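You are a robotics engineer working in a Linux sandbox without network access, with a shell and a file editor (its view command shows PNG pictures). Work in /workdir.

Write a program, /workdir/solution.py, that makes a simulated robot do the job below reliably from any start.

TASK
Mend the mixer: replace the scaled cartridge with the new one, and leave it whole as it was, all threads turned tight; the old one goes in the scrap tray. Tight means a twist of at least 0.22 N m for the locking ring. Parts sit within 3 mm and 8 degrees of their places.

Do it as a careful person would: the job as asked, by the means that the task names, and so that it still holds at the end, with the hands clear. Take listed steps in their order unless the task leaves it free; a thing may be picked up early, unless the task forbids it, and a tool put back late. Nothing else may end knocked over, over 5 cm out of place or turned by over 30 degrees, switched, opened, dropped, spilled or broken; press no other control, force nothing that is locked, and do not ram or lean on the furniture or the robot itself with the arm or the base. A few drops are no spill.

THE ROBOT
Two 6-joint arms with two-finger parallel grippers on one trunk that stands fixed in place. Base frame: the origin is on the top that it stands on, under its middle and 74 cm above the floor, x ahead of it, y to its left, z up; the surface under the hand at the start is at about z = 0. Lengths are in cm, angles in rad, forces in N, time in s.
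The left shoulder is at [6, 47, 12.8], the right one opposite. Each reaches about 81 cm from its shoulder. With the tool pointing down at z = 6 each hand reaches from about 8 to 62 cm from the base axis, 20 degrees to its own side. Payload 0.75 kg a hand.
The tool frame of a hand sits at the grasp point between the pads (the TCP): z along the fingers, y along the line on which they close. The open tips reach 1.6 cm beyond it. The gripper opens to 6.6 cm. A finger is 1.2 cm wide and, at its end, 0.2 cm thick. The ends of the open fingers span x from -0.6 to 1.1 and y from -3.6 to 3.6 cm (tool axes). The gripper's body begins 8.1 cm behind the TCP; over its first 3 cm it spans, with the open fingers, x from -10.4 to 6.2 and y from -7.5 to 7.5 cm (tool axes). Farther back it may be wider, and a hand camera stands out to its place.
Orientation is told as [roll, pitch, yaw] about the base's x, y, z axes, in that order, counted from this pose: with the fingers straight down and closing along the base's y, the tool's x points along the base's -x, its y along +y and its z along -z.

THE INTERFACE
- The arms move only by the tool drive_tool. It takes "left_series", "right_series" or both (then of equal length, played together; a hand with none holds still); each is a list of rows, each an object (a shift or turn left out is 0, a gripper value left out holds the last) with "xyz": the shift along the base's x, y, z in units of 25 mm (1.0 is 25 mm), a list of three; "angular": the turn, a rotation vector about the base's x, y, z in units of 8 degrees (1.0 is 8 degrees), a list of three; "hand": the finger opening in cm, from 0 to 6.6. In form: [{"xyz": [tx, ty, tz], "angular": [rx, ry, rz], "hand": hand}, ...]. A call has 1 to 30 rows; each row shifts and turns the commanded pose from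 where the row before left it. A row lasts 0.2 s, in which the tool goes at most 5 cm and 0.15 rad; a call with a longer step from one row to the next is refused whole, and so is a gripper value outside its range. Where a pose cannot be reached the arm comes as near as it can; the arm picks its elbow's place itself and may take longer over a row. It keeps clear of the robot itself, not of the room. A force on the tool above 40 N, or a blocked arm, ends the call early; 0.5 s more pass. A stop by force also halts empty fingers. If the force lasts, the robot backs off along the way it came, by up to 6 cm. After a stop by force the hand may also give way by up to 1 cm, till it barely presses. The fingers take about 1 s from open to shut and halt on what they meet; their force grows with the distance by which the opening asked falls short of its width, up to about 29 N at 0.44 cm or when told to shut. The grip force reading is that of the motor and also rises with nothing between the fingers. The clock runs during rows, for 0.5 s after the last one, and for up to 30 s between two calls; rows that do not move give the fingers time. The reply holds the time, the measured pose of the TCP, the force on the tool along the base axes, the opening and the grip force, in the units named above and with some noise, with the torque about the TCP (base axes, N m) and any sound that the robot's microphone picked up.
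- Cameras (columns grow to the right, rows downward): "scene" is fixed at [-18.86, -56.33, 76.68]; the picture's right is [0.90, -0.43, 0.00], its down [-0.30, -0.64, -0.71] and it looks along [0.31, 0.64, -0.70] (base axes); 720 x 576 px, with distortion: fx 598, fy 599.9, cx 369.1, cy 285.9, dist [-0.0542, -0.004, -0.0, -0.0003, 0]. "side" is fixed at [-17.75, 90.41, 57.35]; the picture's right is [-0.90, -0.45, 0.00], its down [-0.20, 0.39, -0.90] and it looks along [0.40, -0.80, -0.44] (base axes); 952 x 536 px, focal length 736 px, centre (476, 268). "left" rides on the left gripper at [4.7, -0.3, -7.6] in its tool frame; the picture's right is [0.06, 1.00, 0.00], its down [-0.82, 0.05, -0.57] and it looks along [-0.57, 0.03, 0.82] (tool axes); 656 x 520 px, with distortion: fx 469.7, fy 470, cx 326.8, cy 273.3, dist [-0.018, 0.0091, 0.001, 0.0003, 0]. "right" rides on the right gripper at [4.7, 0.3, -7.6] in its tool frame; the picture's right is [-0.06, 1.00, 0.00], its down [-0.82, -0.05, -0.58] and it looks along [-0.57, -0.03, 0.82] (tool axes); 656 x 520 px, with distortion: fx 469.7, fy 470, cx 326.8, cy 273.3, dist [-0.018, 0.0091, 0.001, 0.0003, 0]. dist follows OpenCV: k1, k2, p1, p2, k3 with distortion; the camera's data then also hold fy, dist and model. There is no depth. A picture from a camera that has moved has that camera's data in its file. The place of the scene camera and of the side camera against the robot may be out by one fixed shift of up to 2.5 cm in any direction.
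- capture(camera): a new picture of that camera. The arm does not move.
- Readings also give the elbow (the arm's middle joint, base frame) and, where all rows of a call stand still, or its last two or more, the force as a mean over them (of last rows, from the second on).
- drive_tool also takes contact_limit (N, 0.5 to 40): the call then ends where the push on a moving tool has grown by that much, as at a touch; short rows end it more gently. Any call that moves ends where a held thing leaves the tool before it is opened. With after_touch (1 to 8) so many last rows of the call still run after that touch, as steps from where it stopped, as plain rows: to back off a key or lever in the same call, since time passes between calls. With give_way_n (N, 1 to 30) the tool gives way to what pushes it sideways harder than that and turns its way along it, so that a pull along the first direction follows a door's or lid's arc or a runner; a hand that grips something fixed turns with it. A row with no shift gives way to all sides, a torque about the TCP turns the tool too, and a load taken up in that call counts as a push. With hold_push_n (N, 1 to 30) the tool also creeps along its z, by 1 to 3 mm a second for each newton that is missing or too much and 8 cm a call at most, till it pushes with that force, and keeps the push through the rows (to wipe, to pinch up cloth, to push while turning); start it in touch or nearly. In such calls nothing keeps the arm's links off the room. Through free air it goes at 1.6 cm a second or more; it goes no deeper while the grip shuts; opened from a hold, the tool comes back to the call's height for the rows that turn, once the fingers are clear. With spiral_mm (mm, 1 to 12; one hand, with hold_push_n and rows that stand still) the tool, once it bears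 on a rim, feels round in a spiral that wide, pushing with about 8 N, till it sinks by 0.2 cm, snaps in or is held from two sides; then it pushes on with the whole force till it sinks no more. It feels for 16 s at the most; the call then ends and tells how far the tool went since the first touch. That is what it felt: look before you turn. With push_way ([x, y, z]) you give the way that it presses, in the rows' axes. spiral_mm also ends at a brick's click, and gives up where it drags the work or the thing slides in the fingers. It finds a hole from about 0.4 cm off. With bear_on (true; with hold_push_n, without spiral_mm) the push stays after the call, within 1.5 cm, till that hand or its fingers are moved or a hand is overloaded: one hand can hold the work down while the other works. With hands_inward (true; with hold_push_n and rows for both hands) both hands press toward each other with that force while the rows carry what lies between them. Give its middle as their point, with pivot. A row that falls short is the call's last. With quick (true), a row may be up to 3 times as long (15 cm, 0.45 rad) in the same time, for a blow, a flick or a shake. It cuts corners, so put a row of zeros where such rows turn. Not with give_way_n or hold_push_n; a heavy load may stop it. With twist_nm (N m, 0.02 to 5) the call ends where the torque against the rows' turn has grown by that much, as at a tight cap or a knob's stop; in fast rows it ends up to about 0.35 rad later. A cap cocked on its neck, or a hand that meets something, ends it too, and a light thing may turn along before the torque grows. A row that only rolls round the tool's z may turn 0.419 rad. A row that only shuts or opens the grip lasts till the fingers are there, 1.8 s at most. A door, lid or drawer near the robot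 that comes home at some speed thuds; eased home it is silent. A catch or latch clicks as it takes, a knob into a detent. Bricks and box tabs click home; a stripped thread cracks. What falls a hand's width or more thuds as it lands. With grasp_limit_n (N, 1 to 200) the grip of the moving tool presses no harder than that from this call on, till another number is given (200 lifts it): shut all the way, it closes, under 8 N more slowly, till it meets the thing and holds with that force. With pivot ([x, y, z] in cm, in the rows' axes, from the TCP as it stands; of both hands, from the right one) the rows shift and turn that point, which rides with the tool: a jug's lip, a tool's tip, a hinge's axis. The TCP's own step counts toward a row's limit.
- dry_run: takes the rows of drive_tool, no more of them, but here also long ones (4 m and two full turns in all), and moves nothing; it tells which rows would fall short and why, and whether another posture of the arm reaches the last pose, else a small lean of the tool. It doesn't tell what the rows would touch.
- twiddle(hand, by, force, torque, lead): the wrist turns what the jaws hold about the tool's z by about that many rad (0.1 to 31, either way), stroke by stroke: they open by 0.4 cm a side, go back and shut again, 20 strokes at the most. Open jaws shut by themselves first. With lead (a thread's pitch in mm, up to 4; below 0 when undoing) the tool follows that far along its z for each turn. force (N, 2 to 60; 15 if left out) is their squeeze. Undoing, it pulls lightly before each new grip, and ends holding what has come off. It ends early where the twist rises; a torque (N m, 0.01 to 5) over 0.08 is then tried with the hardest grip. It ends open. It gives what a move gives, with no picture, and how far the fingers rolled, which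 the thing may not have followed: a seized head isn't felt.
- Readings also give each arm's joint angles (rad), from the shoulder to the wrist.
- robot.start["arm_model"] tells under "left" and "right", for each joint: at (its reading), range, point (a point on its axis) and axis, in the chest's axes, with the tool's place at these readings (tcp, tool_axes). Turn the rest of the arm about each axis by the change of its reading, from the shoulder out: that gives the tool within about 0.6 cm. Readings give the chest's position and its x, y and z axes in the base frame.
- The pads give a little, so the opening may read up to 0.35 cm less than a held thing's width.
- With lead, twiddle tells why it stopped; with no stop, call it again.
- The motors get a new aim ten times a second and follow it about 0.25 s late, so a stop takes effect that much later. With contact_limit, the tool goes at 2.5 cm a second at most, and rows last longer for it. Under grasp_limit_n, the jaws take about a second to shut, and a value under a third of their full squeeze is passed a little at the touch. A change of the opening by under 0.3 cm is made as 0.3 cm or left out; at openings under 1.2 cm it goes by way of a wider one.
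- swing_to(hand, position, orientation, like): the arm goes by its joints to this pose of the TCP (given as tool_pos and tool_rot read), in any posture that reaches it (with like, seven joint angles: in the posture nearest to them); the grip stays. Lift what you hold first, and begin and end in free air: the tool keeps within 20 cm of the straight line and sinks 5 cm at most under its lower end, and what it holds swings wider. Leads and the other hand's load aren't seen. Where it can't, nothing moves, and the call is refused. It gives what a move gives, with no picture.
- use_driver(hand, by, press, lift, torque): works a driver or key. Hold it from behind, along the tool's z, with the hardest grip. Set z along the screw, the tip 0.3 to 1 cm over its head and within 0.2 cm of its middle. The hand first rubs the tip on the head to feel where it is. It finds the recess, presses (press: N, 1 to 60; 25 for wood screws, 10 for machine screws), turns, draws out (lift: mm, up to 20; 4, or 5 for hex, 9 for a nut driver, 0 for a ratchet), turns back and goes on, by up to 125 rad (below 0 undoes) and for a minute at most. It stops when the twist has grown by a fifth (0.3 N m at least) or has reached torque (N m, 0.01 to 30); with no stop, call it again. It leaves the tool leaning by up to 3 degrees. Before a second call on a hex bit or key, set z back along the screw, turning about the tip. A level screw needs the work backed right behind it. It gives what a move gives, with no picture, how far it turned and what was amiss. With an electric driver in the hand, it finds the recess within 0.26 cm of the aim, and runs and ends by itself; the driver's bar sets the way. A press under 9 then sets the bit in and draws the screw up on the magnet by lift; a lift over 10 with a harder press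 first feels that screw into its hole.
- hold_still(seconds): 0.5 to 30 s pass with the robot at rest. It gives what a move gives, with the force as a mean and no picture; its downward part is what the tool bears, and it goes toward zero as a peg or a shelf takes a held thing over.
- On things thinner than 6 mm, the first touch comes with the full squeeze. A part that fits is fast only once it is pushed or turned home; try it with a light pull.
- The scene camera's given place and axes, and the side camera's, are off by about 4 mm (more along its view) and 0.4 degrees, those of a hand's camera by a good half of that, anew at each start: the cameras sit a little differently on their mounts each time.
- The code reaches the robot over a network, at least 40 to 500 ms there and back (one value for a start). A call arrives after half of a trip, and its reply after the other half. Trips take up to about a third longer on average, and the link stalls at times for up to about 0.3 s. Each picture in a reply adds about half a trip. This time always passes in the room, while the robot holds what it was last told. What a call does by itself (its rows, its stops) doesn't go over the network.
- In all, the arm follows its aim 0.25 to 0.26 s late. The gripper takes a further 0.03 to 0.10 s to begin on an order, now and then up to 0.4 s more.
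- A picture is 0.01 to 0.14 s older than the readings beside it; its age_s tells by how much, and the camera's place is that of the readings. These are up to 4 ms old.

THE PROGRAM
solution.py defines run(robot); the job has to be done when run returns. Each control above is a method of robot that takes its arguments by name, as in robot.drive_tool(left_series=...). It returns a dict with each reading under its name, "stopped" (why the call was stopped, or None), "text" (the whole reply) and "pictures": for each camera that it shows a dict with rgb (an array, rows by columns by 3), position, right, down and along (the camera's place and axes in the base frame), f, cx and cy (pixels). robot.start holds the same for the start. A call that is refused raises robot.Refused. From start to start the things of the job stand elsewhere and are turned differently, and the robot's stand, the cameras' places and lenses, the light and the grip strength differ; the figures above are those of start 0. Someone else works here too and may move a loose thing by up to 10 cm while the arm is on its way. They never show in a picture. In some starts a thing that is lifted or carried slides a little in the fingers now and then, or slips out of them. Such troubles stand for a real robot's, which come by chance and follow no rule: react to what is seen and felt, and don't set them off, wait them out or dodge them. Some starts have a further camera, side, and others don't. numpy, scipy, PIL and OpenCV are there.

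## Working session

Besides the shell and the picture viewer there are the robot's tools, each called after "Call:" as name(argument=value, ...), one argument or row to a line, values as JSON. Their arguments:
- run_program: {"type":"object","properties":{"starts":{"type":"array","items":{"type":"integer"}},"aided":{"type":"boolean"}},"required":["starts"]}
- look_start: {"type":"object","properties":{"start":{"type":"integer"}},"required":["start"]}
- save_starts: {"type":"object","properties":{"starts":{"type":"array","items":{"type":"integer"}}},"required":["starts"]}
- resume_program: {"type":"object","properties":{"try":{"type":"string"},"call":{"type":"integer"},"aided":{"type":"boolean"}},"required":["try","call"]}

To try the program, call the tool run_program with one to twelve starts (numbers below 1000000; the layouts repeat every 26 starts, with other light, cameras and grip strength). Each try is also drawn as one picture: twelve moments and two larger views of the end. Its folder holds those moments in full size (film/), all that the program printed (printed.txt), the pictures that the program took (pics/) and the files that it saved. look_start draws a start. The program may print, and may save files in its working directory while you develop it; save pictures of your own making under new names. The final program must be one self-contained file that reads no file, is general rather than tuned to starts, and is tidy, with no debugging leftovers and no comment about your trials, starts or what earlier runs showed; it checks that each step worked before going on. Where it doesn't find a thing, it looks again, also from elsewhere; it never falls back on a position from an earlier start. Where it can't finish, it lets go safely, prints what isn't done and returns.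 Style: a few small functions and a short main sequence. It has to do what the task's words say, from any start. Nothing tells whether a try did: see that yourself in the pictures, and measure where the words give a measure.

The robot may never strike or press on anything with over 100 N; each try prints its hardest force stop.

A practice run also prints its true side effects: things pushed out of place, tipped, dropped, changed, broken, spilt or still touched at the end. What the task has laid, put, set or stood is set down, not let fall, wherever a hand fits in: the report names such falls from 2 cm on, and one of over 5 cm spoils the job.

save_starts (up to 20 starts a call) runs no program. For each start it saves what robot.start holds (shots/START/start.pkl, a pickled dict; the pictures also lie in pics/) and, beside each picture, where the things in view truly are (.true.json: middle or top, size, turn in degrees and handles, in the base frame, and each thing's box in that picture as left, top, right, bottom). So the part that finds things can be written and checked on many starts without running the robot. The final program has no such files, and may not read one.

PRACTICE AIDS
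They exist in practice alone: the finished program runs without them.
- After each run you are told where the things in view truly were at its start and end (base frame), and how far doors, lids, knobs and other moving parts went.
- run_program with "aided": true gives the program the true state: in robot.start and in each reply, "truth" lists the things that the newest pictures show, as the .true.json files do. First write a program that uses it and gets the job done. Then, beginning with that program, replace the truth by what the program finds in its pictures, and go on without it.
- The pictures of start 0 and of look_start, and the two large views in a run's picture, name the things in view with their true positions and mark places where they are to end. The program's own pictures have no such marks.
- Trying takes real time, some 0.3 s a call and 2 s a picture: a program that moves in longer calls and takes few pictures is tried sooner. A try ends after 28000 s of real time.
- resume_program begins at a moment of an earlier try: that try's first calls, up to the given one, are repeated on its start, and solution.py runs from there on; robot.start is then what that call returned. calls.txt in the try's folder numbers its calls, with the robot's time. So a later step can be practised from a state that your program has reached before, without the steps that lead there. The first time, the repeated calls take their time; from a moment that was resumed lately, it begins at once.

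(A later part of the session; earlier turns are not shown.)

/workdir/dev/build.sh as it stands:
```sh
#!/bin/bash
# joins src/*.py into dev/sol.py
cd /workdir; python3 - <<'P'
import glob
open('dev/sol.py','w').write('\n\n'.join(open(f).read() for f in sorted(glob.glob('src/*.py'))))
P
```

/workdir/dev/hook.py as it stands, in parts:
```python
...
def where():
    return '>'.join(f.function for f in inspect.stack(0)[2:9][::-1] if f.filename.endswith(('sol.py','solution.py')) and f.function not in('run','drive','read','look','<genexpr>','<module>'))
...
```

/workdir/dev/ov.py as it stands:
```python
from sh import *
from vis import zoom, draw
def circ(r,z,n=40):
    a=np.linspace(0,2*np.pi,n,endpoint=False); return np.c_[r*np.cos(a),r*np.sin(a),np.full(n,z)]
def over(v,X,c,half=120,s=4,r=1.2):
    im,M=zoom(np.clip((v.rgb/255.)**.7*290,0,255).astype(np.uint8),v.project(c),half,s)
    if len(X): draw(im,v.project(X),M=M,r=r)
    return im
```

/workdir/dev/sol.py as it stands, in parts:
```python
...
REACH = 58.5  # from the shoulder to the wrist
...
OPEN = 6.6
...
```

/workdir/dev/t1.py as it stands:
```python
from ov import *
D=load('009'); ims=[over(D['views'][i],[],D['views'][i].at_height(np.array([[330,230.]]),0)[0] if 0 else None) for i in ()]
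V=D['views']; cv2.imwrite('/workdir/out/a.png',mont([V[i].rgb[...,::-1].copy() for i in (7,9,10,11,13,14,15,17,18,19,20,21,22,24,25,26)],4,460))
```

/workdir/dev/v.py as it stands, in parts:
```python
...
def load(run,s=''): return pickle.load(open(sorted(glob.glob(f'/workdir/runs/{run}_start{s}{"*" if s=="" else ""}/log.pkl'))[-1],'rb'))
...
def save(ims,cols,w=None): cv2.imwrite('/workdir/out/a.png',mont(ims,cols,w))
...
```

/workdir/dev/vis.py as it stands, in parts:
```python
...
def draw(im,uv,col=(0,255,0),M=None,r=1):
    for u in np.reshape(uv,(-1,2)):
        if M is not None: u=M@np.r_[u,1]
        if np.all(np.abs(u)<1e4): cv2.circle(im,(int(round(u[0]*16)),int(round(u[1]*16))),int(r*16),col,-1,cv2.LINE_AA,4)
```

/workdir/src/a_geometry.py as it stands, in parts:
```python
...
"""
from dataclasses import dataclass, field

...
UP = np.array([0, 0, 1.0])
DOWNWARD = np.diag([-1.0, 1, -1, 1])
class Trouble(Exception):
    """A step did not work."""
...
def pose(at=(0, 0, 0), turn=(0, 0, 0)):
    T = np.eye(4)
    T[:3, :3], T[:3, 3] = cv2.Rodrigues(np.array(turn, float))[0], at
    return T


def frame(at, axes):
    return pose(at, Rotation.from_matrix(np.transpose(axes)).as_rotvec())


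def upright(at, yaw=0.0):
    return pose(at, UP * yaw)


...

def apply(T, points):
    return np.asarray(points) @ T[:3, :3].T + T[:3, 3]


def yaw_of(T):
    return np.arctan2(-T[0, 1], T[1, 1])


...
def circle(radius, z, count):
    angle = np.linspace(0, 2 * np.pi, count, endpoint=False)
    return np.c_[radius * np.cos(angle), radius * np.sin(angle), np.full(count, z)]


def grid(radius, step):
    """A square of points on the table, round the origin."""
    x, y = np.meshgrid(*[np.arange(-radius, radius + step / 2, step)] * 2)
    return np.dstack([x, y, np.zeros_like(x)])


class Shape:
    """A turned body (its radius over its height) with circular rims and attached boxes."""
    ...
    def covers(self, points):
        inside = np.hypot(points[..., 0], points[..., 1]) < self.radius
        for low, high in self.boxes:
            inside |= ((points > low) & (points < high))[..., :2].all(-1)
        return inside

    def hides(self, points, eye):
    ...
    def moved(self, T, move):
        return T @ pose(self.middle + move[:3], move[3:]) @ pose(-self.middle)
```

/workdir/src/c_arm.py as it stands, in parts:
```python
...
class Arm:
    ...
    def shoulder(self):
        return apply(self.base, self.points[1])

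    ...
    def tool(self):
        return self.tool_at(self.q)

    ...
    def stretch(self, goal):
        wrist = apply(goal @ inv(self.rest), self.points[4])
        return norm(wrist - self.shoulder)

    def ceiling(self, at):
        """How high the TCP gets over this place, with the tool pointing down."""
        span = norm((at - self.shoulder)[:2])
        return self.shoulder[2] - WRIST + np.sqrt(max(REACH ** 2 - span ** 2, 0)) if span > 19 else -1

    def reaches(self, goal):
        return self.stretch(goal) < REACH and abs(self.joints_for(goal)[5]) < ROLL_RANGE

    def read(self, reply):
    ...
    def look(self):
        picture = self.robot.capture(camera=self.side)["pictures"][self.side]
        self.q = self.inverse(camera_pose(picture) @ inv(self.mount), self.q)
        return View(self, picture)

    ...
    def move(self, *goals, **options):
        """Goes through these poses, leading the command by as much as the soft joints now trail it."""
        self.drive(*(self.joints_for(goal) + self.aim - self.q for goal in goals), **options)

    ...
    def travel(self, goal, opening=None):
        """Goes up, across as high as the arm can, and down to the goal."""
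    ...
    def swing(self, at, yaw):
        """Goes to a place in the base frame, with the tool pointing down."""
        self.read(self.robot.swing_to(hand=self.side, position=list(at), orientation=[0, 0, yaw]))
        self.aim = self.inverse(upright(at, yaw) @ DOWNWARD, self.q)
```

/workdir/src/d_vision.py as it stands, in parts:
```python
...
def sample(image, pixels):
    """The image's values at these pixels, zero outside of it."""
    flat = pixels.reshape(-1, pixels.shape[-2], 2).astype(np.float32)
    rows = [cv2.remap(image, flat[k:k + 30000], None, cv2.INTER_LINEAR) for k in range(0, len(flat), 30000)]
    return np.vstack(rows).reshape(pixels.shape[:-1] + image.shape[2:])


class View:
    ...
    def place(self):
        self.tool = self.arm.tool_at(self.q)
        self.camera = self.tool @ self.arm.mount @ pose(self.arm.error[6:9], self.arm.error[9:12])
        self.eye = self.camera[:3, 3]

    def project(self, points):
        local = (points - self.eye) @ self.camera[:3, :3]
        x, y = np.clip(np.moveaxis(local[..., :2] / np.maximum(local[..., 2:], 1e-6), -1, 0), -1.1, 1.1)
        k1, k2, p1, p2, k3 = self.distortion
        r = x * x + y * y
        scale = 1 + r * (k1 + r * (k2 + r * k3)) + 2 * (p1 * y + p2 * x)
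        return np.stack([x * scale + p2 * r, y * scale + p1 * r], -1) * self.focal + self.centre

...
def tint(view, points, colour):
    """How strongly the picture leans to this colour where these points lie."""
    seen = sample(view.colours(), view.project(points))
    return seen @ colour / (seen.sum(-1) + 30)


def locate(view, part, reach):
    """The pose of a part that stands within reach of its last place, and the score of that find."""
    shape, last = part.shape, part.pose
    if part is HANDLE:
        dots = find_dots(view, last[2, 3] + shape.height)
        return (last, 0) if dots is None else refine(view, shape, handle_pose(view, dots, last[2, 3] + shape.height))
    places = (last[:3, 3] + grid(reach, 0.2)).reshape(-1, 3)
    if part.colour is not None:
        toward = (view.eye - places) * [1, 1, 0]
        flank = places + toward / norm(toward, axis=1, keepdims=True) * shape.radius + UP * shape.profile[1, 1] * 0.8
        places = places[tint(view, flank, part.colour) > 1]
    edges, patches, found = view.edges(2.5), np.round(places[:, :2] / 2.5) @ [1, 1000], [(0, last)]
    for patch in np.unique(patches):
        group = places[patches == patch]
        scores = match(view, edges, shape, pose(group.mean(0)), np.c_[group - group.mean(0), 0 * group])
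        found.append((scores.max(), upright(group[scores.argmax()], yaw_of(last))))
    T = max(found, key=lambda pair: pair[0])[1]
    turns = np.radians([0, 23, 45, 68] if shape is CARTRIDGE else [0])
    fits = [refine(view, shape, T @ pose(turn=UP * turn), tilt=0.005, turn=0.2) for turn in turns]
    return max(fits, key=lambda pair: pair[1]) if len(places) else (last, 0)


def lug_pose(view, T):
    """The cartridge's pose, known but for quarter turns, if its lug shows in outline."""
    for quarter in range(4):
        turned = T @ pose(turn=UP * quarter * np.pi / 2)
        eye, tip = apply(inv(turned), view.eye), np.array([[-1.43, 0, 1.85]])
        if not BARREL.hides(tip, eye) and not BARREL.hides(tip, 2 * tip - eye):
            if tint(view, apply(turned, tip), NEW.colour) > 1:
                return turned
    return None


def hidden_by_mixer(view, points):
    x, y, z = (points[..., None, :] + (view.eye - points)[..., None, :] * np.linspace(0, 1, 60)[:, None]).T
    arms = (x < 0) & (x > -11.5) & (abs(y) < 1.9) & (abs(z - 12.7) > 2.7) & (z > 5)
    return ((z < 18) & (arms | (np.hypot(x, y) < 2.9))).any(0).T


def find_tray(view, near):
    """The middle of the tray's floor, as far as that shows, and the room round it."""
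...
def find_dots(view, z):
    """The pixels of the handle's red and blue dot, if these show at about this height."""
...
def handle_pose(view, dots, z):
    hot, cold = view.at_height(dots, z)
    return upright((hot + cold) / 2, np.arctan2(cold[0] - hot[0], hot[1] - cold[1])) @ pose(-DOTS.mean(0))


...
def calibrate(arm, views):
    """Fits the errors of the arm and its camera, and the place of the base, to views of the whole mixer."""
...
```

View /workdir/out/a.png

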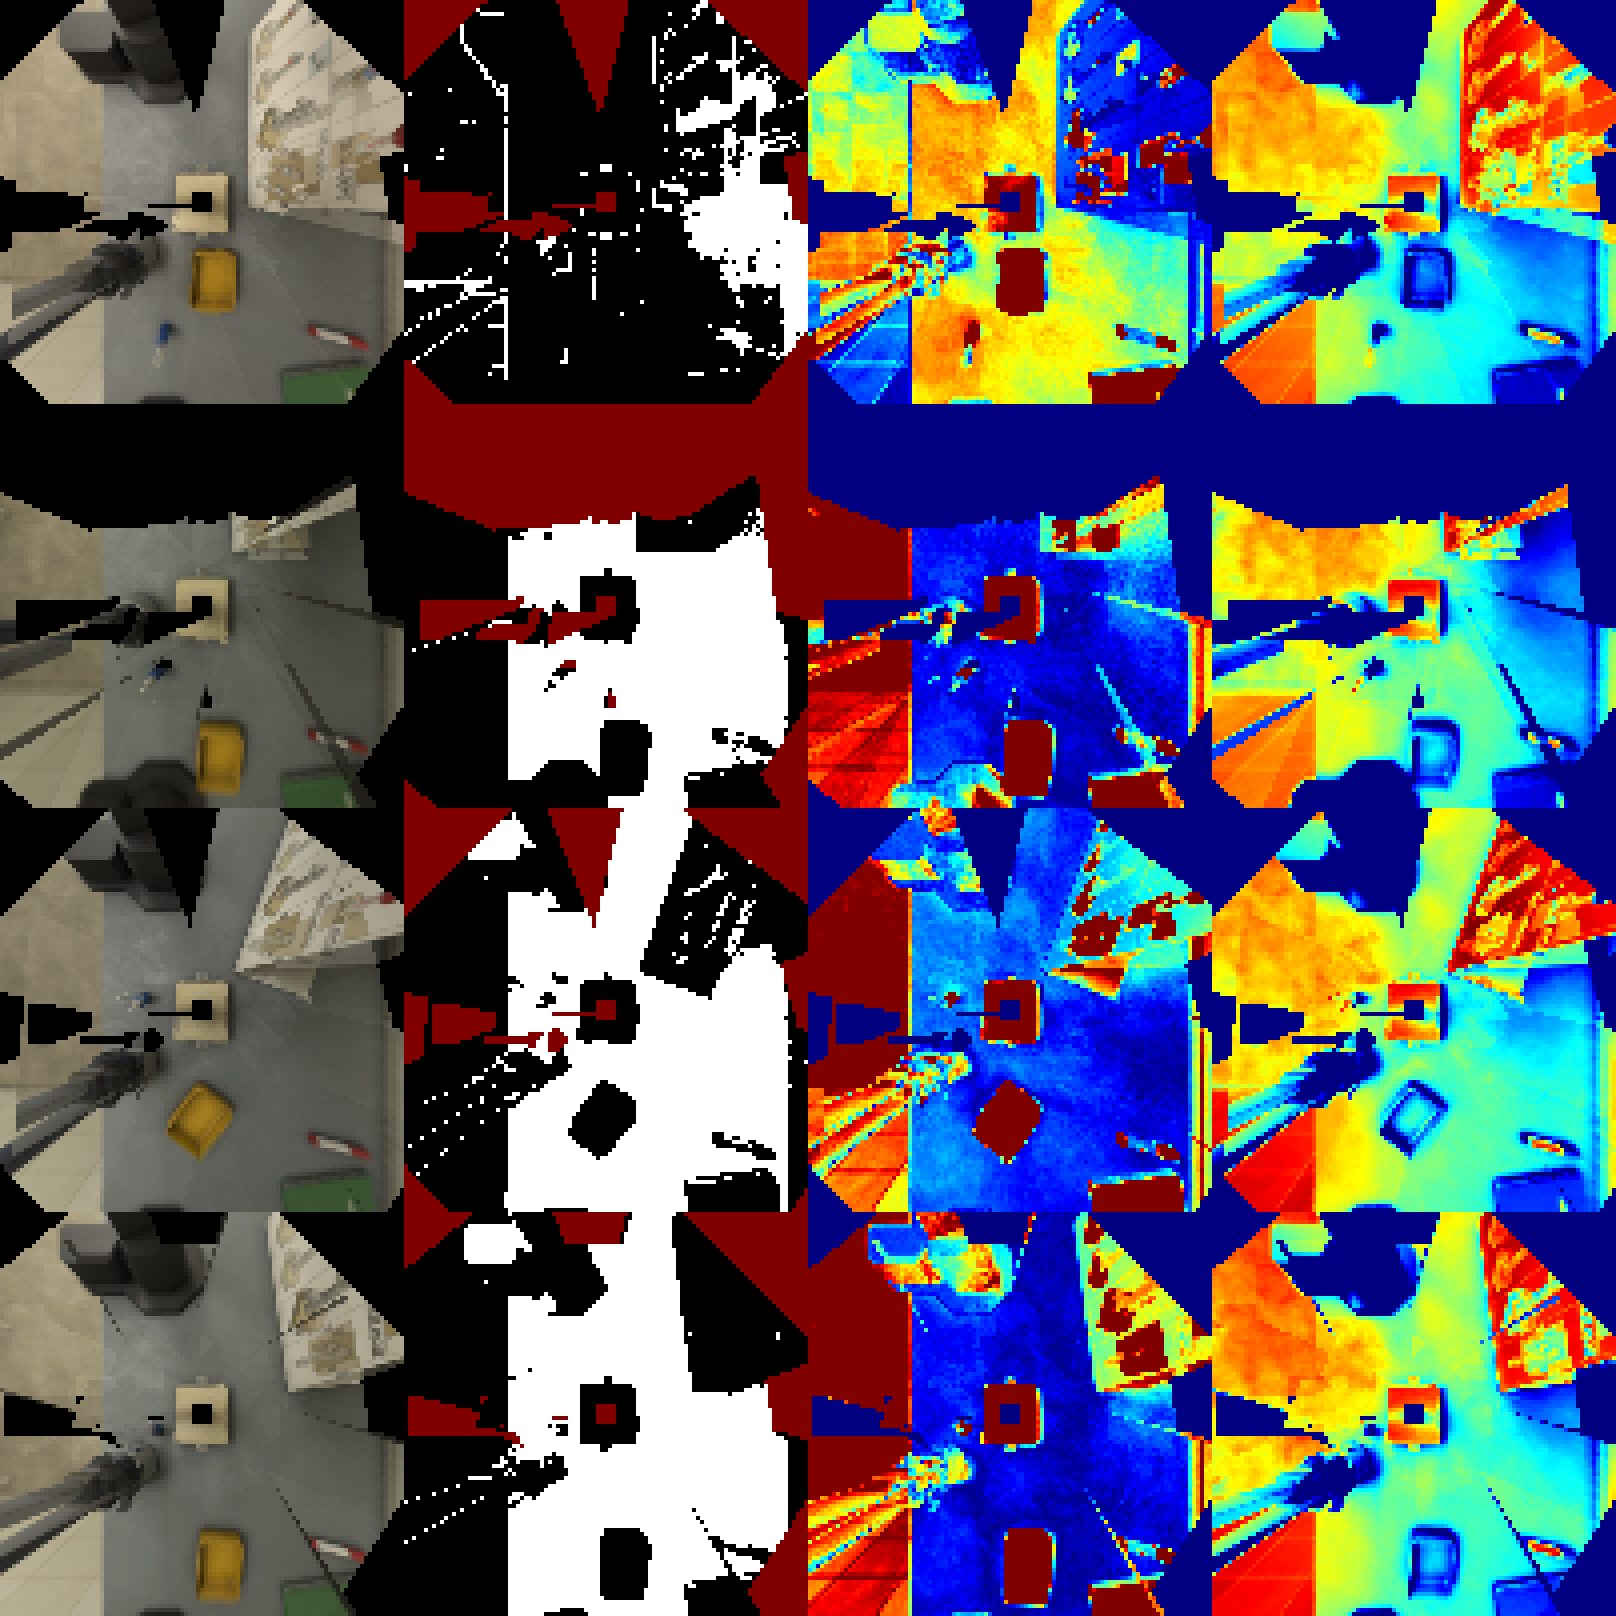

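```bash
cd /workdir; python3 dev/t1.py
```

```text
(no output)
```

View /workdir/out/a.png

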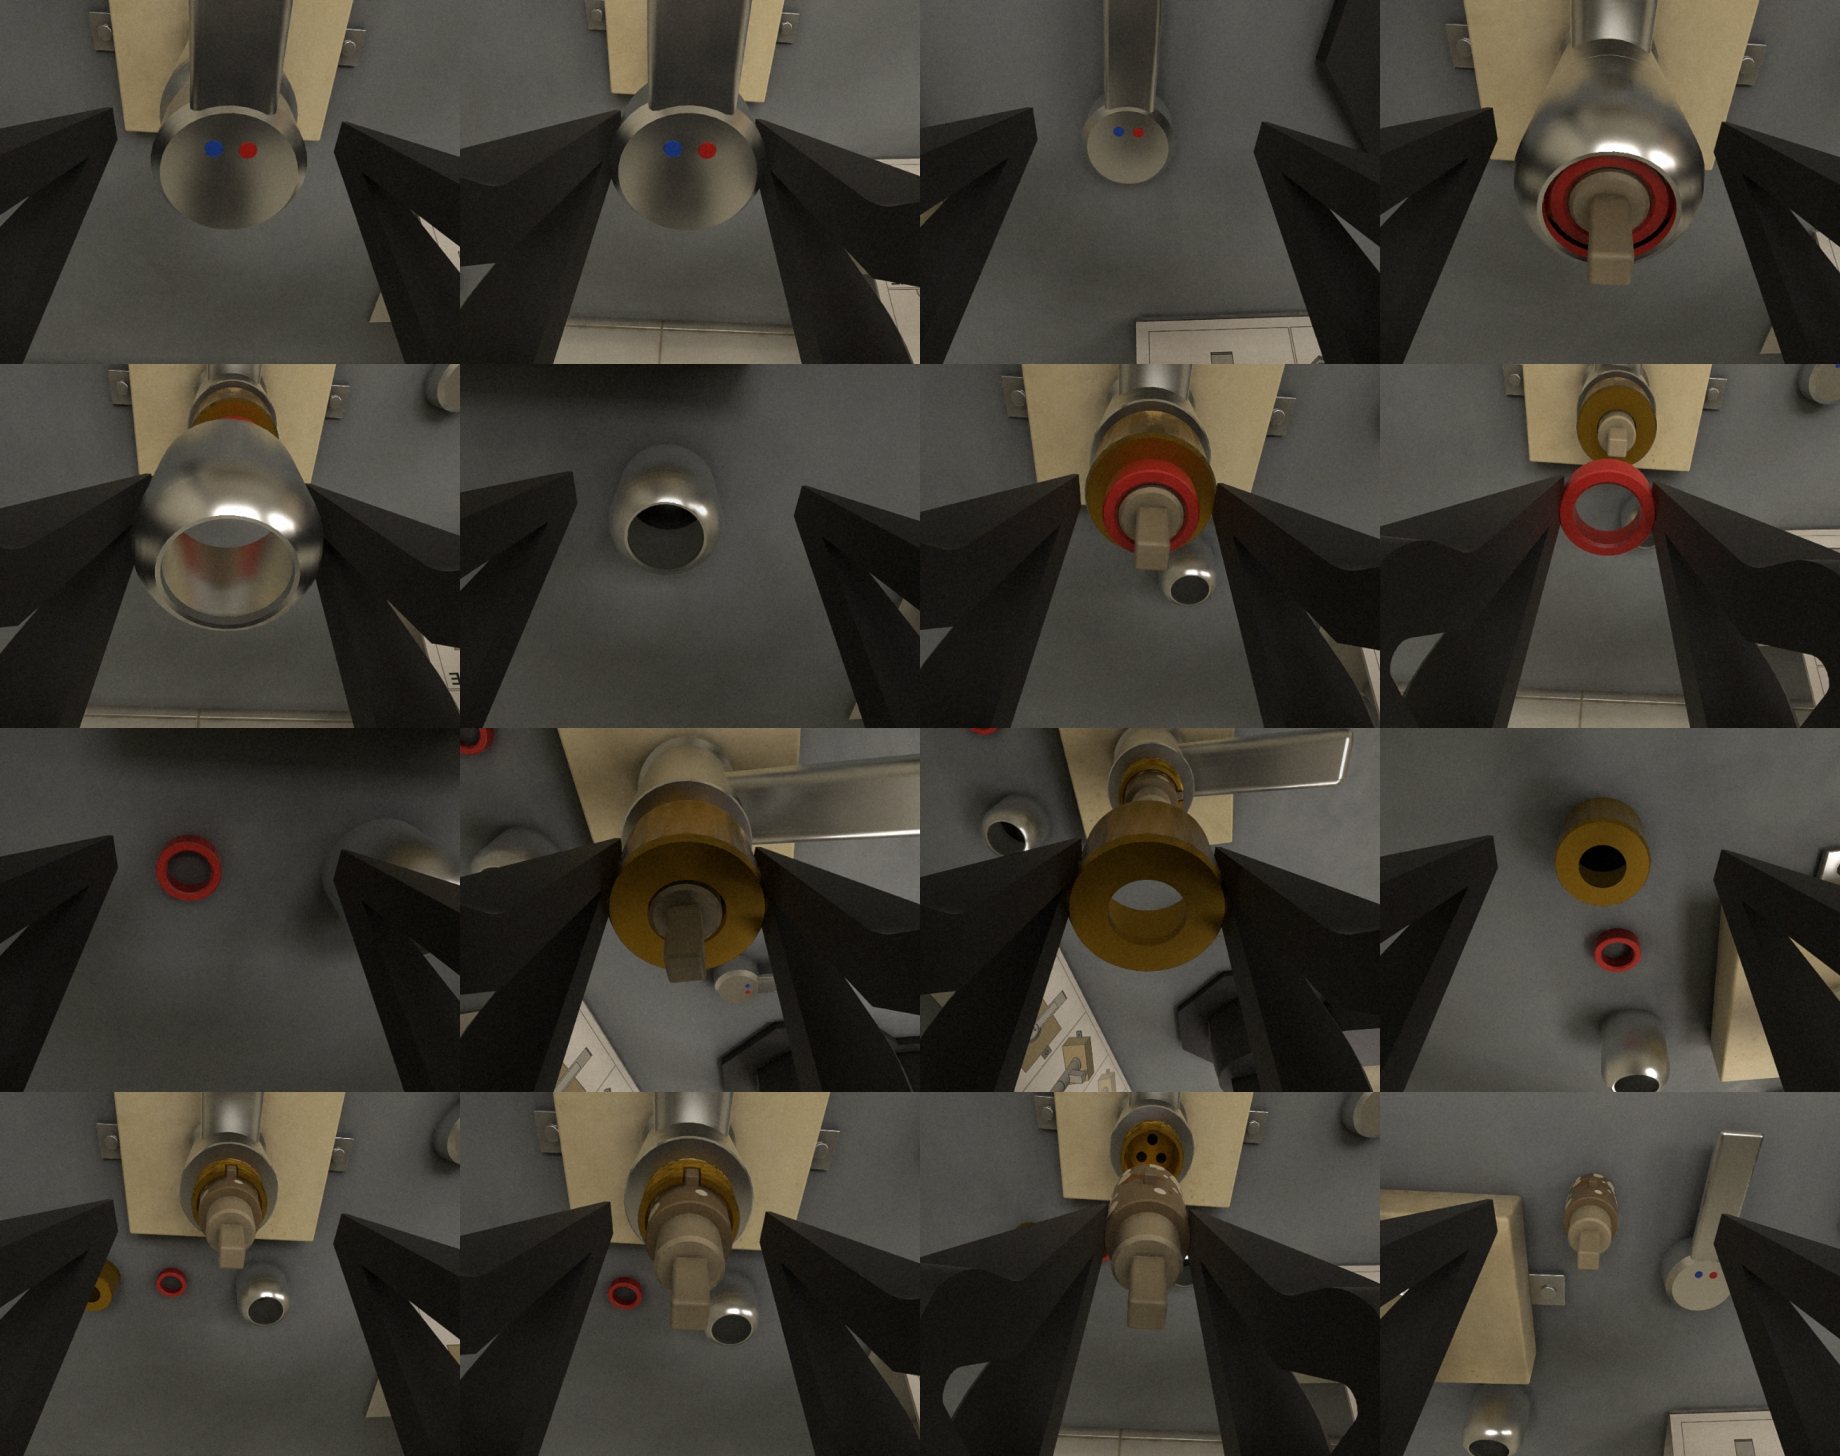

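```bash
cd /workdir && cat > src/b_parts.py <<'E'
# ---------------------------------------------------------------- the parts

BLOCK = (6.03, 7.04, 2.75)  # half length, half width and height of the mixer's wooden foot
DOTS = np.array([[-0.78, 0.4, 2.3], [-0.78, -0.4, 2.3]])  # red and blue, on the handle
RED, BRASS, BROWN, BLUE, YELLOW = np.array([[7, -7, 0], [5, 0, -5], [11, 0, -11], [-14, 0, 14], [2.5, 2.5, -5]])
PITCH = 0.15  # of the locking ring's thread


@dataclass(eq=False)
class Part:
    name: str
    shape: Shape
    colour: np.ndarray
    seat: float  # height of its foot on the mixer
    mouth: float  # height of its foot where it meets what guides it
    grip: float  # height of the TCP over its foot
    width: float  # the opening that reads in a firm grip
    pose: np.ndarray = None
    home: np.ndarray = None  # its pose in the whole mixer, as the camera sees it


BARREL = Shape([(1.25, 0), (1.25, 3.1), (0.87, 3.11), (0.87, 4.95)], [(1.25, 0), (1.25, 3.1), (0.87, 3.1), (0.87, 4.95)])
CARTRIDGE = Shape(BARREL.profile, BARREL.rims, [[(-0.4, -0.4, 4.95), (0.4, 0.4, 6.6)], [(-1.55, -0.2, 1.5), (-1.25, 0.2, 2)]])
LEVER = Shape([(2, 0), (2, 1.9), (1.7, 2.3)], [(1.7, 2.3)], [[(-8, -0.95, 1.5), (-1.9, 0.95, 2.1)]])
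DOME = Shape([(2.3, 0), (2.3, 3), (2.15, 3.55), (1.9, 4), (1.55, 4.4)], [(1.57, 4.4), (1.47, 4.4), (2.3, 0)])
COLLAR = Shape([(1.3, 0), (1.3, 0.9)], [(1.3, 0), (1.3, 0.9), (0.92, 0.9)])
NUT = Shape([(1.95, 0), (1.95, 2.8)], [(1.95, 0), (1.95, 2.8), (0.95, 2.8)])

HANDLE = Part("handle", LEVER, None, 15.3, 16.8, 1.9, 3.9)
SHROUD = Part("shroud", DOME, None, 10.8, 14.0, 2.8, 4.42)
LIMITER = Part("heat limiter", COLLAR, RED, 14.0, 15.15, 1.75, 2.55)
RING = Part("locking ring", NUT, BRASS, 11.2, 12.7, 2.4, 3.88)
OLD = Part("scaled cartridge", CARTRIDGE, BROWN, 10.2, 12.25, 5.0, 1.65)
NEW = Part("new cartridge", CARTRIDGE, BLUE, 10.2, 12.25, 5.0, 1.65)
PARTS = (HANDLE, SHROUD, LIMITER, RING, OLD, NEW)
E
python3 - <<'E'
def sub(f,a,b):
    s=open(f).read(); assert a in s,(f,a); open(f,'w').write(s.replace(a,b,1))
sub('src/d_vision.py','''        flank = places + toward / norm(toward, axis=1, keepdims=True) * shape.radius + UP * shape.profile[1, 1] * 0.8
        places = places[tint(view, flank, part.colour) > 1]
''','''        brim = places + toward / norm(toward, axis=1, keepdims=True) * (shape.radius - 0.2) + UP * shape.profile[1, 1]
        places = places[tint(view, brim, part.colour) > 1]
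''')
sub('src/a_geometry.py','from dataclasses import dataclass, field','from dataclasses import dataclass')
sub('src/d_vision.py','''    flat = pixels.reshape(-1, pixels.shape[-2], 2).astype(np.float32)
    rows = [cv2.remap(image, flat[k:k + 30000], None, cv2.INTER_LINEAR) for k in range(0, len(flat), 30000)]
    return np.vstack(rows).reshape(pixels.shape[:-1] + image.shape[2:])
''','''    count = pixels.size // 2
    table = np.resize(pixels.astype(np.float32), (count // 256 + 1, 256, 2))
    values = cv2.remap(image, table, None, cv2.INTER_LINEAR).reshape((-1,) + image.shape[2:])
    return values[:count].reshape(pixels.shape[:-1] + image.shape[2:])
''')
sub('src/a_geometry.py','''def apply(T, points):''','''def turned(T, by):
    return T @ pose(turn=UP * by)


def apply(T, points):''')
sub('src/d_vision.py','T @ pose(turn=UP * turn)','turned(T, turn)')
sub('src/d_vision.py','''        turned = T @ pose(turn=UP * quarter * np.pi / 2)
        eye, tip = apply(inv(turned), view.eye), np.array([[-1.43, 0, 1.85]])
        if not BARREL.hides(tip, eye) and not BARREL.hides(tip, 2 * tip - eye):
            if tint(view, apply(turned, tip), NEW.colour) > 1:
                return turned
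''','''        guess = turned(T, quarter * np.pi / 2)
        eye, tip = apply(inv(guess), view.eye), np.array([[-1.45, 0, 1.85]])
        if not BARREL.hides(tip, eye) and not BARREL.hides(tip, 2 * tip - eye):
            if tint(view, apply(guess, tip), BLUE) > 1:
                return guess
''')
E
cat > src/e_bench.py <<'E'
# ---------------------------------------------------------------- the bench

CELLS = grid(45, 0.5)


def gripper(opening):
    """Points on the fingers, the rail and the cameras, in the tool's frame."""
    joints = [(0.6, opening / 2 + 0.3, 1.6), (1.7, opening / 2 + 1.4, -1.7), (2.8, opening / 2 + 2.7, -5), (2, 7.5, -8.1)]
    finger = np.vstack([np.linspace(a, b, 3) for a, b in zip(joints, joints[1:])])
    cameras = np.vstack([np.linspace((6.2, 2, -7.5), (2, 2, -8), 3), np.linspace((-10.4, 2, -11), (-2, 2, -9), 5)])
    half = np.vstack([finger, finger * [-1, 1, 1], cameras])
    return np.vstack([half, half * [1, -1, 1]])


def table_colours(view):
    """The logarithm of the colour that each cell shows, or nan where the view does not get there."""
    pixels = view.project(CELLS)
    column, row = np.moveaxis(pixels - view.centre, -1, 0)
    between_fingers = (row < -135) | (abs(column) < 110 + 0.35 * np.maximum(0, row + 60))
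    inside = ((pixels > 2) & (pixels < np.array(view.rgb.shape[1::-1]) - 3)).all(-1)
    shown = between_fingers & inside & ~hidden_by_mixer(view, CELLS)
    return np.where(shown[..., None], np.log(sample(view.colours(1.5), pixels) + 5), np.nan)


class Bench:
    """A map of the heights of what stands on the table, from views all round the mixer."""

    def __init__(self, views, base):
        colours = np.ma.masked_invalid([table_colours(view) for view in views])
        light = colours.mean(-1, keepdims=True)
        features = np.ma.concatenate([(colours - light) / 0.04, light / 0.55], -1)
        x, y = CELLS[..., 0], CELLS[..., 1]
        ahead, aside, _ = np.moveaxis(apply(inv(base), CELLS), -1, 0)
        usual = np.ma.median(np.ma.median(features, 0)[(np.hypot(x, y) < 28) & (ahead > 0)], 0)
        bare = (abs(features - usual).max(-1) < 1).mean(0)
        yellow = ((colours[..., 0] - colours[..., 2]).mean(0) > 0.7).filled(False)
        block, pole = (abs(x) < BLOCK[0]) & (abs(y) < BLOCK[1]), np.hypot(ahead, aside)
        strange = (bare < 0.5).filled(False) & (distance_transform_edt(~block & ~yellow) > 4) & (pole > 8) & (ahead > 1)
        self.bare = binary_opening((bare >= 0.5).filled(False), np.ones((5, 5)))
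        self.height = np.select(
            [binary_opening(strange, np.ones((8, 8))) | (np.hypot(np.maximum(ahead, 0), aside) < 2.5), np.hypot(x, y) < 2.3,
             (x < 0) & (x > -11.5) & (abs(y) < 1.5), pole < 4.7, block | yellow, ~self.bare],
            [30, 12.3, 10, 9, 2.8, 1], -1)
        self.tray = None

    def room(self, points, mover):
        """The clearance of each set of points from everything but the part that is being moved."""
        height = self.height.copy()
        for part in PARTS:
            if part is not mover:
                top = part.pose[2, 3] + (6.6 if part.shape is CARTRIDGE else part.shape.height)
                height = np.maximum(height, np.where(part.shape.covers(apply(inv(part.pose), CELLS)), top, -1))
        field = distance_transform_edt(np.arange(30) > height[..., None], sampling=(0.5, 0.5, 1))
        x, y, z = np.moveaxis((points - CELLS[0, 0]) * [2, 2, 1], -1, 0)
        return -np.log(np.exp(-3 * map_coordinates(field, [y, x, z], order=1, mode="nearest")).sum(-1)) / 3

    def free_spot(self, arms, part, held):
        """Where to stand a held part: clear of everything, and in easy reach of these arms."""
        cells = CELLS[::3, ::3][distance_transform_edt(self.bare)[::3, ::3] > 8]
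        cells = [cell for cell in cells if all(arm.ceiling(cell) > 11 for arm in arms)]
        spots = np.array([upright(cell, yaw) for cell in cells for yaw in np.radians([0, -60, -120, 60])])
        if not cells:
            raise Trouble(f"there is no free place for the {part.name}")
        lever = np.linspace((0, 0, 0), (-8 if part is HANDLE else 0, 0, 0), 5)
        bulk = np.vstack([apply(inv(held), gripper(OPEN)), circle(part.shape.radius, 0, 8), lever])
        room = self.room(bulk @ spots[:, :3, :3].transpose(0, 2, 1) + spots[:, None, :3, 3], part)
        span = np.max([norm((spots[:, :3, 3] - arm.shoulder)[:, :2], axis=1) for arm in arms], 0)
        merit = np.minimum(room, 2.5) - 0.02 * span - 0.02 * norm(spots[:, :3, 3], axis=1) + 0.1 * spots[:, 0, 0]
        merit -= 0.2 * np.maximum(0, 9 - norm(spots[:, :3, 3] - NEW.pose[:3, 3], axis=1)) * (part is not NEW)
        for spot in spots[np.argsort(-merit)]:
            if arms[0].reaches(spot @ inv(held)):
                return spot
        raise Trouble(f"there is no place in reach for the {part.name}")


def lookout(arm, yaw, z):
    """A pose from which the hand's camera sees the whole mixer, or None."""
    for back in range(6, 26, 2):
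        pitch = np.clip(np.arctan2(back + 4.7, z - 1.4) - 0.62, 0, 0.4)
        T = upright(UP * z, yaw) @ pose((-back, 0, 0), (0, -pitch, 0)) @ DOWNWARD
        if arm.stretch(T) < REACH - 1:
            return T if arm.reaches(T) else None
    return None


def views_from(arm, poses):
    views = []
    for T in poses:
        if T is not None:
            arm.move(T)
            views.append(arm.look())
    return views


def park(arm):
    side = np.sign(arm.points[0, 1])
    arm.travel(arm.base @ upright((16, 27 * side, 30), -side * 0.8) @ DOWNWARD)


def find_mixer(arm):
    """Ties the arm to the mixer's frame, roughly, by the dots on the handle."""
    z = HANDLE.seat + DOTS[0, 2]
    for at, yaw in (((16, 22, 32), -90), ((16, 14, 30), -90), ((8, 16, 32), -45), ((22, 18, 32), -130), ((16, 30, 32), -90)):
        view, = views_from(arm, [upright(at, np.radians(yaw)) @ DOWNWARD])
        dots = find_dots(view, z)
        if dots is not None:
            base = inv(handle_pose(view, dots, z))
            arm.error[12:] = base[0, 3], base[1, 3], yaw_of(base)
            return view
    raise Trouble("the mixer is nowhere to be seen")


def survey(left, right):
    """Calibrates both arms on the mixer, maps the bench, and finds the new cartridge and the tray."""
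    right.swing((20, -30, 34), 0)
    left.swing((20, 30, 34), 0)
    views = [find_mixer(left)]
    rounds = ((-225, 28), (-180, 22), (-135, 28), (-90, 21), (-45, 27), (0, 22), (45, 25), (90, 22))
    views += views_from(left, [lookout(left, np.radians(yaw), z) for yaw, z in rounds])
    calibrate(left, views)
    views += views_from(left, [upright((-3, 8, 30), np.radians(yaw)) @ DOWNWARD for yaw in (80, 20, -40, -150, -200)])
    bench = Bench(views, left.base)
    park(left)
    right.error[12:] = left.error[12:]
    toward = np.arctan2(*-right.shoulder[1::-1])
    rounds = ((-35, 26), (-15, 19), (0, 28), (25, 19), (50, 26), (10, 22))
    others = views_from(right, [lookout(right, toward + np.radians(yaw), z) for yaw, z in rounds])
    calibrate(right, others)
    others += views_from(right, [right.base @ upright((16, -36, 30), np.pi / 2) @ DOWNWARD])
    park(right)
    for part in PARTS:
        part.pose = pose(UP * part.seat)
    NEW.pose = pose((0, -8, 0))
    NEW.pose, score = max((locate(view, NEW, 32) for view in views + others), key=lambda pair: pair[1])
    bench.tray, room = max((find_tray(view, np.array([0, -22, 0])) for view in views + others), key=lambda pair: pair[1])
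    return bench
E
dev/build.sh; cd dev; cat > b1.py <<'E'
from v import *
import time
ims=[]
for s in (5,7,13,18):
    D=load('013',s); V=[v for v in D['views'] if v.arm.side=='left' and v.tool[2,3]>20.8]
    for v in V: v.place()
    t=time.time(); B=Bench(V,D['L'].base); print(time.time()-t)
    for part in PARTS: part.pose = pose(UP * part.seat)
    NEW.pose=pose((0,-8,0)); t=time.time()
    F=[locate(v,NEW,32) for v in V]; print(time.time()-t); M=np.array([16,{5:12,7:2,13:12,18:12}[s],0])
    print([ (o['name'],o['centre']-M) for o in D['start'] if o['name'] in('new cartridge','scrap tray')])
    for v,(T,sc) in zip(V,F): print('  ',T[:3,3],round(sc,2),*find_tray(v,np.array([0,-22,0])))
    NEW.pose=max(F,key=lambda p:p[1])[0]
    im=cv2.applyColorMap(np.uint8(np.sqrt(B.height+1)*45),2)[::-1]; im=cv2.resize(im,None,fx=3,fy=3,interpolation=0)
    for p,arms in [(p,[D['L']]) for p in PARTS[:4]]+[(OLD,[D['L'],D['R']])]:
        t=time.time()
        try: p.pose=B.free_spot(arms,p,inv(pose(UP*p.grip)@DOWNWARD))
        except Trouble as e: print(e); continue
        print(p.name,p.pose[:3,3],np.degrees(yaw_of(p.pose)),round(time.time()-t,2))
    for p in PARTS:
        u=lambda X:(np.c_[X[:,0]+45,45-X[:,1]]*6)
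        draw(im,u(apply(p.pose,circle(p.shape.radius,0,12))),(255,255,255))
        draw(im,u(apply(p.pose,np.array([[-3,0,0],[-8 if p is HANDLE else -3,0,0]]))),(255,255,255))
    ims.append(im)
save(ims,2)
E
python3 b1.py
```

```text
0.7371525764465332
6.654819011688232
[('new cartridge', array([ -8.9, -31.3,   3.3]))]
   [ -9.05 -31.64   0.03] 1.59 [  2.79 -18.63   0.  ] 5.5
   [-9.58  4.5   0.17] 0.46 [  0 -22   0] 0
   [-0.14 -8.33  0.26] 0.15 [  3.07 -15.38   0.  ] 4.366062299143245
   [ -9.02 -31.57  -0.06] 1.77 [  1.58 -15.49   0.  ] 4.272001872658765
   [ -9.13 -31.83  -0.19] 1.8 [  3.09 -20.75   0.  ] 4.8541219597369
   [ 5.09 -8.22 -0.17] 0.29 [  3.35 -16.4    0.  ] 5.153882032022076
   [10.3  -1.48 -0.13] 0.17 [  0.4  -16.99   0.  ] 3.1622776601683795
   [4.4  6.02 0.12] 0.27 [  0 -22   0] 0
handle [-10.5  13.5   0. ] -0.0 0.16
shroud [-15.   6.   0.] -59.99999999999999 0.13
heat limiter [ 4.5 15.   0. ] -59.99999999999999 0.11
locking ring [13.5 -9.   0. ] -0.0 0.12
scaled cartridge [ 18. -12.   0.] -0.0 0.13
0.5834202766418457
5.0842084884643555
[('new cartridge', array([-10.2, -15.6,   3.3])), ('scrap tray', array([  4. , -35. ,   1.4]))]
   [ -9.55 -12.39   0.04] 0.42 [  4.21 -35.15   0.  ] 5.5
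   [ 0.3  -7.26 -0.27] 0.18 [  0 -22   0] 0
   [-10.35 -15.47  -0.06] 1.55 [  0 -22   0] 0
   [ -2.57 -17.76  -0.45] 0.26 [  4.23 -35.37   0.  ] 5.5
   [-10.41 -15.55  -0.09] 1.77 [  7.05 -31.41   0.  ] 2.7950849718747373
   [ 9.66 -2.66 -0.17] 0.14 [  0 -22   0] 0
handle [-6.  13.5  0. ] 59.99999999999999 0.12
shroud [-15.   13.5   0. ] -0.0 0.13
heat limiter [13.5 -4.5  0. ] -0.0 0.12
locking ring [-1.5 16.5  0. ] 59.99999999999999 0.12
scaled cartridge [15.  -1.5  0. ] -0.0 0.11
0.6998989582061768
6.96599555015564
[('new cartridge', array([-14.2,   2.9,   3.3]))]
   [-14.19   3.06  -0.09] 2.17 [ -0.76 -25.57   0.  ] 5.755432216610669
   [-6.74  2.86 -0.44] 0.81 [  0 -22   0] 0
   [-13.16   2.96  -0.11] 1.21 [  0.02 -19.96   0.  ] 2.4748737341529163
   [-14.26   2.94  -0.14] 1.45 [ -3.2 -27.1   0. ] 4.5069390943299865
   [-14.26   2.96  -0.18] 2.0 [ -1.42 -26.8    0.  ] 6.020797289396148
   [ 6.11 -9.17 -0.05] 0.3 [  3.08 -24.07   0.  ] 3.69120576505835
   [11.85 -3.05 -0.15] 0.15 [  0 -22   0] 0
   [-14.16   3.04  -0.08] 1.74 [  0 -22   0] 0
handle [-9. 15.  0.] -0.0 0.14
shroud [13.5 -4.5  0. ] -0.0 0.15
heat limiter [  9. -15.   0.] -0.0 0.15
locking ring [21.  -7.5  0. ] -0.0 0.15
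scaled cartridge [ -4.5 -13.5   0. ] -0.0 0.11
0.8020038604736328
7.45624041557312
[('new cartridge', array([-10.8,  -4.1,   3.3])), ('scrap tray', array([  4. , -35. ,   1.4]))]
   [-0.63 -8.38  0.07] 0.57 [  4.18 -35.37   0.  ] 5.5
   [-10.75  -3.94   0.04] 1.82 [  0 -22   0] 0
   [-10.39  -4.2   -0.25] 0.41 [  0 -22   0] 0
   [-10.46  -4.09  -0.1 ] 0.8 [  0 -22   0] 0
   [ -3.47 -17.52   0.09] 0.12 [  4.3  -35.26   0.  ] 5.5
   [ 4.18 -8.95 -0.17] 0.49 [  5.84 -31.95   0.  ] 4.123105625617661
   [ 9.69 -2.14 -0.15] 0.17 [  0 -22   0] 0
   [4.29 5.94 0.11] 0.29 [  0 -22   0] 0
   [-10.86  -3.93   0.05] 1.78 [  0 -22   0] 0
handle [-10.5  13.5   0. ] -0.0 0.14
shroud [ 4.5 15.   0. ] -0.0 0.14
heat limiter [ 7.5 21.   0. ] 59.99999999999999 0.12
locking ring [-18.   6.   0.] -0.0 0.12
scaled cartridge [ -3.  -13.5   0. ] -0.0 0.12
```

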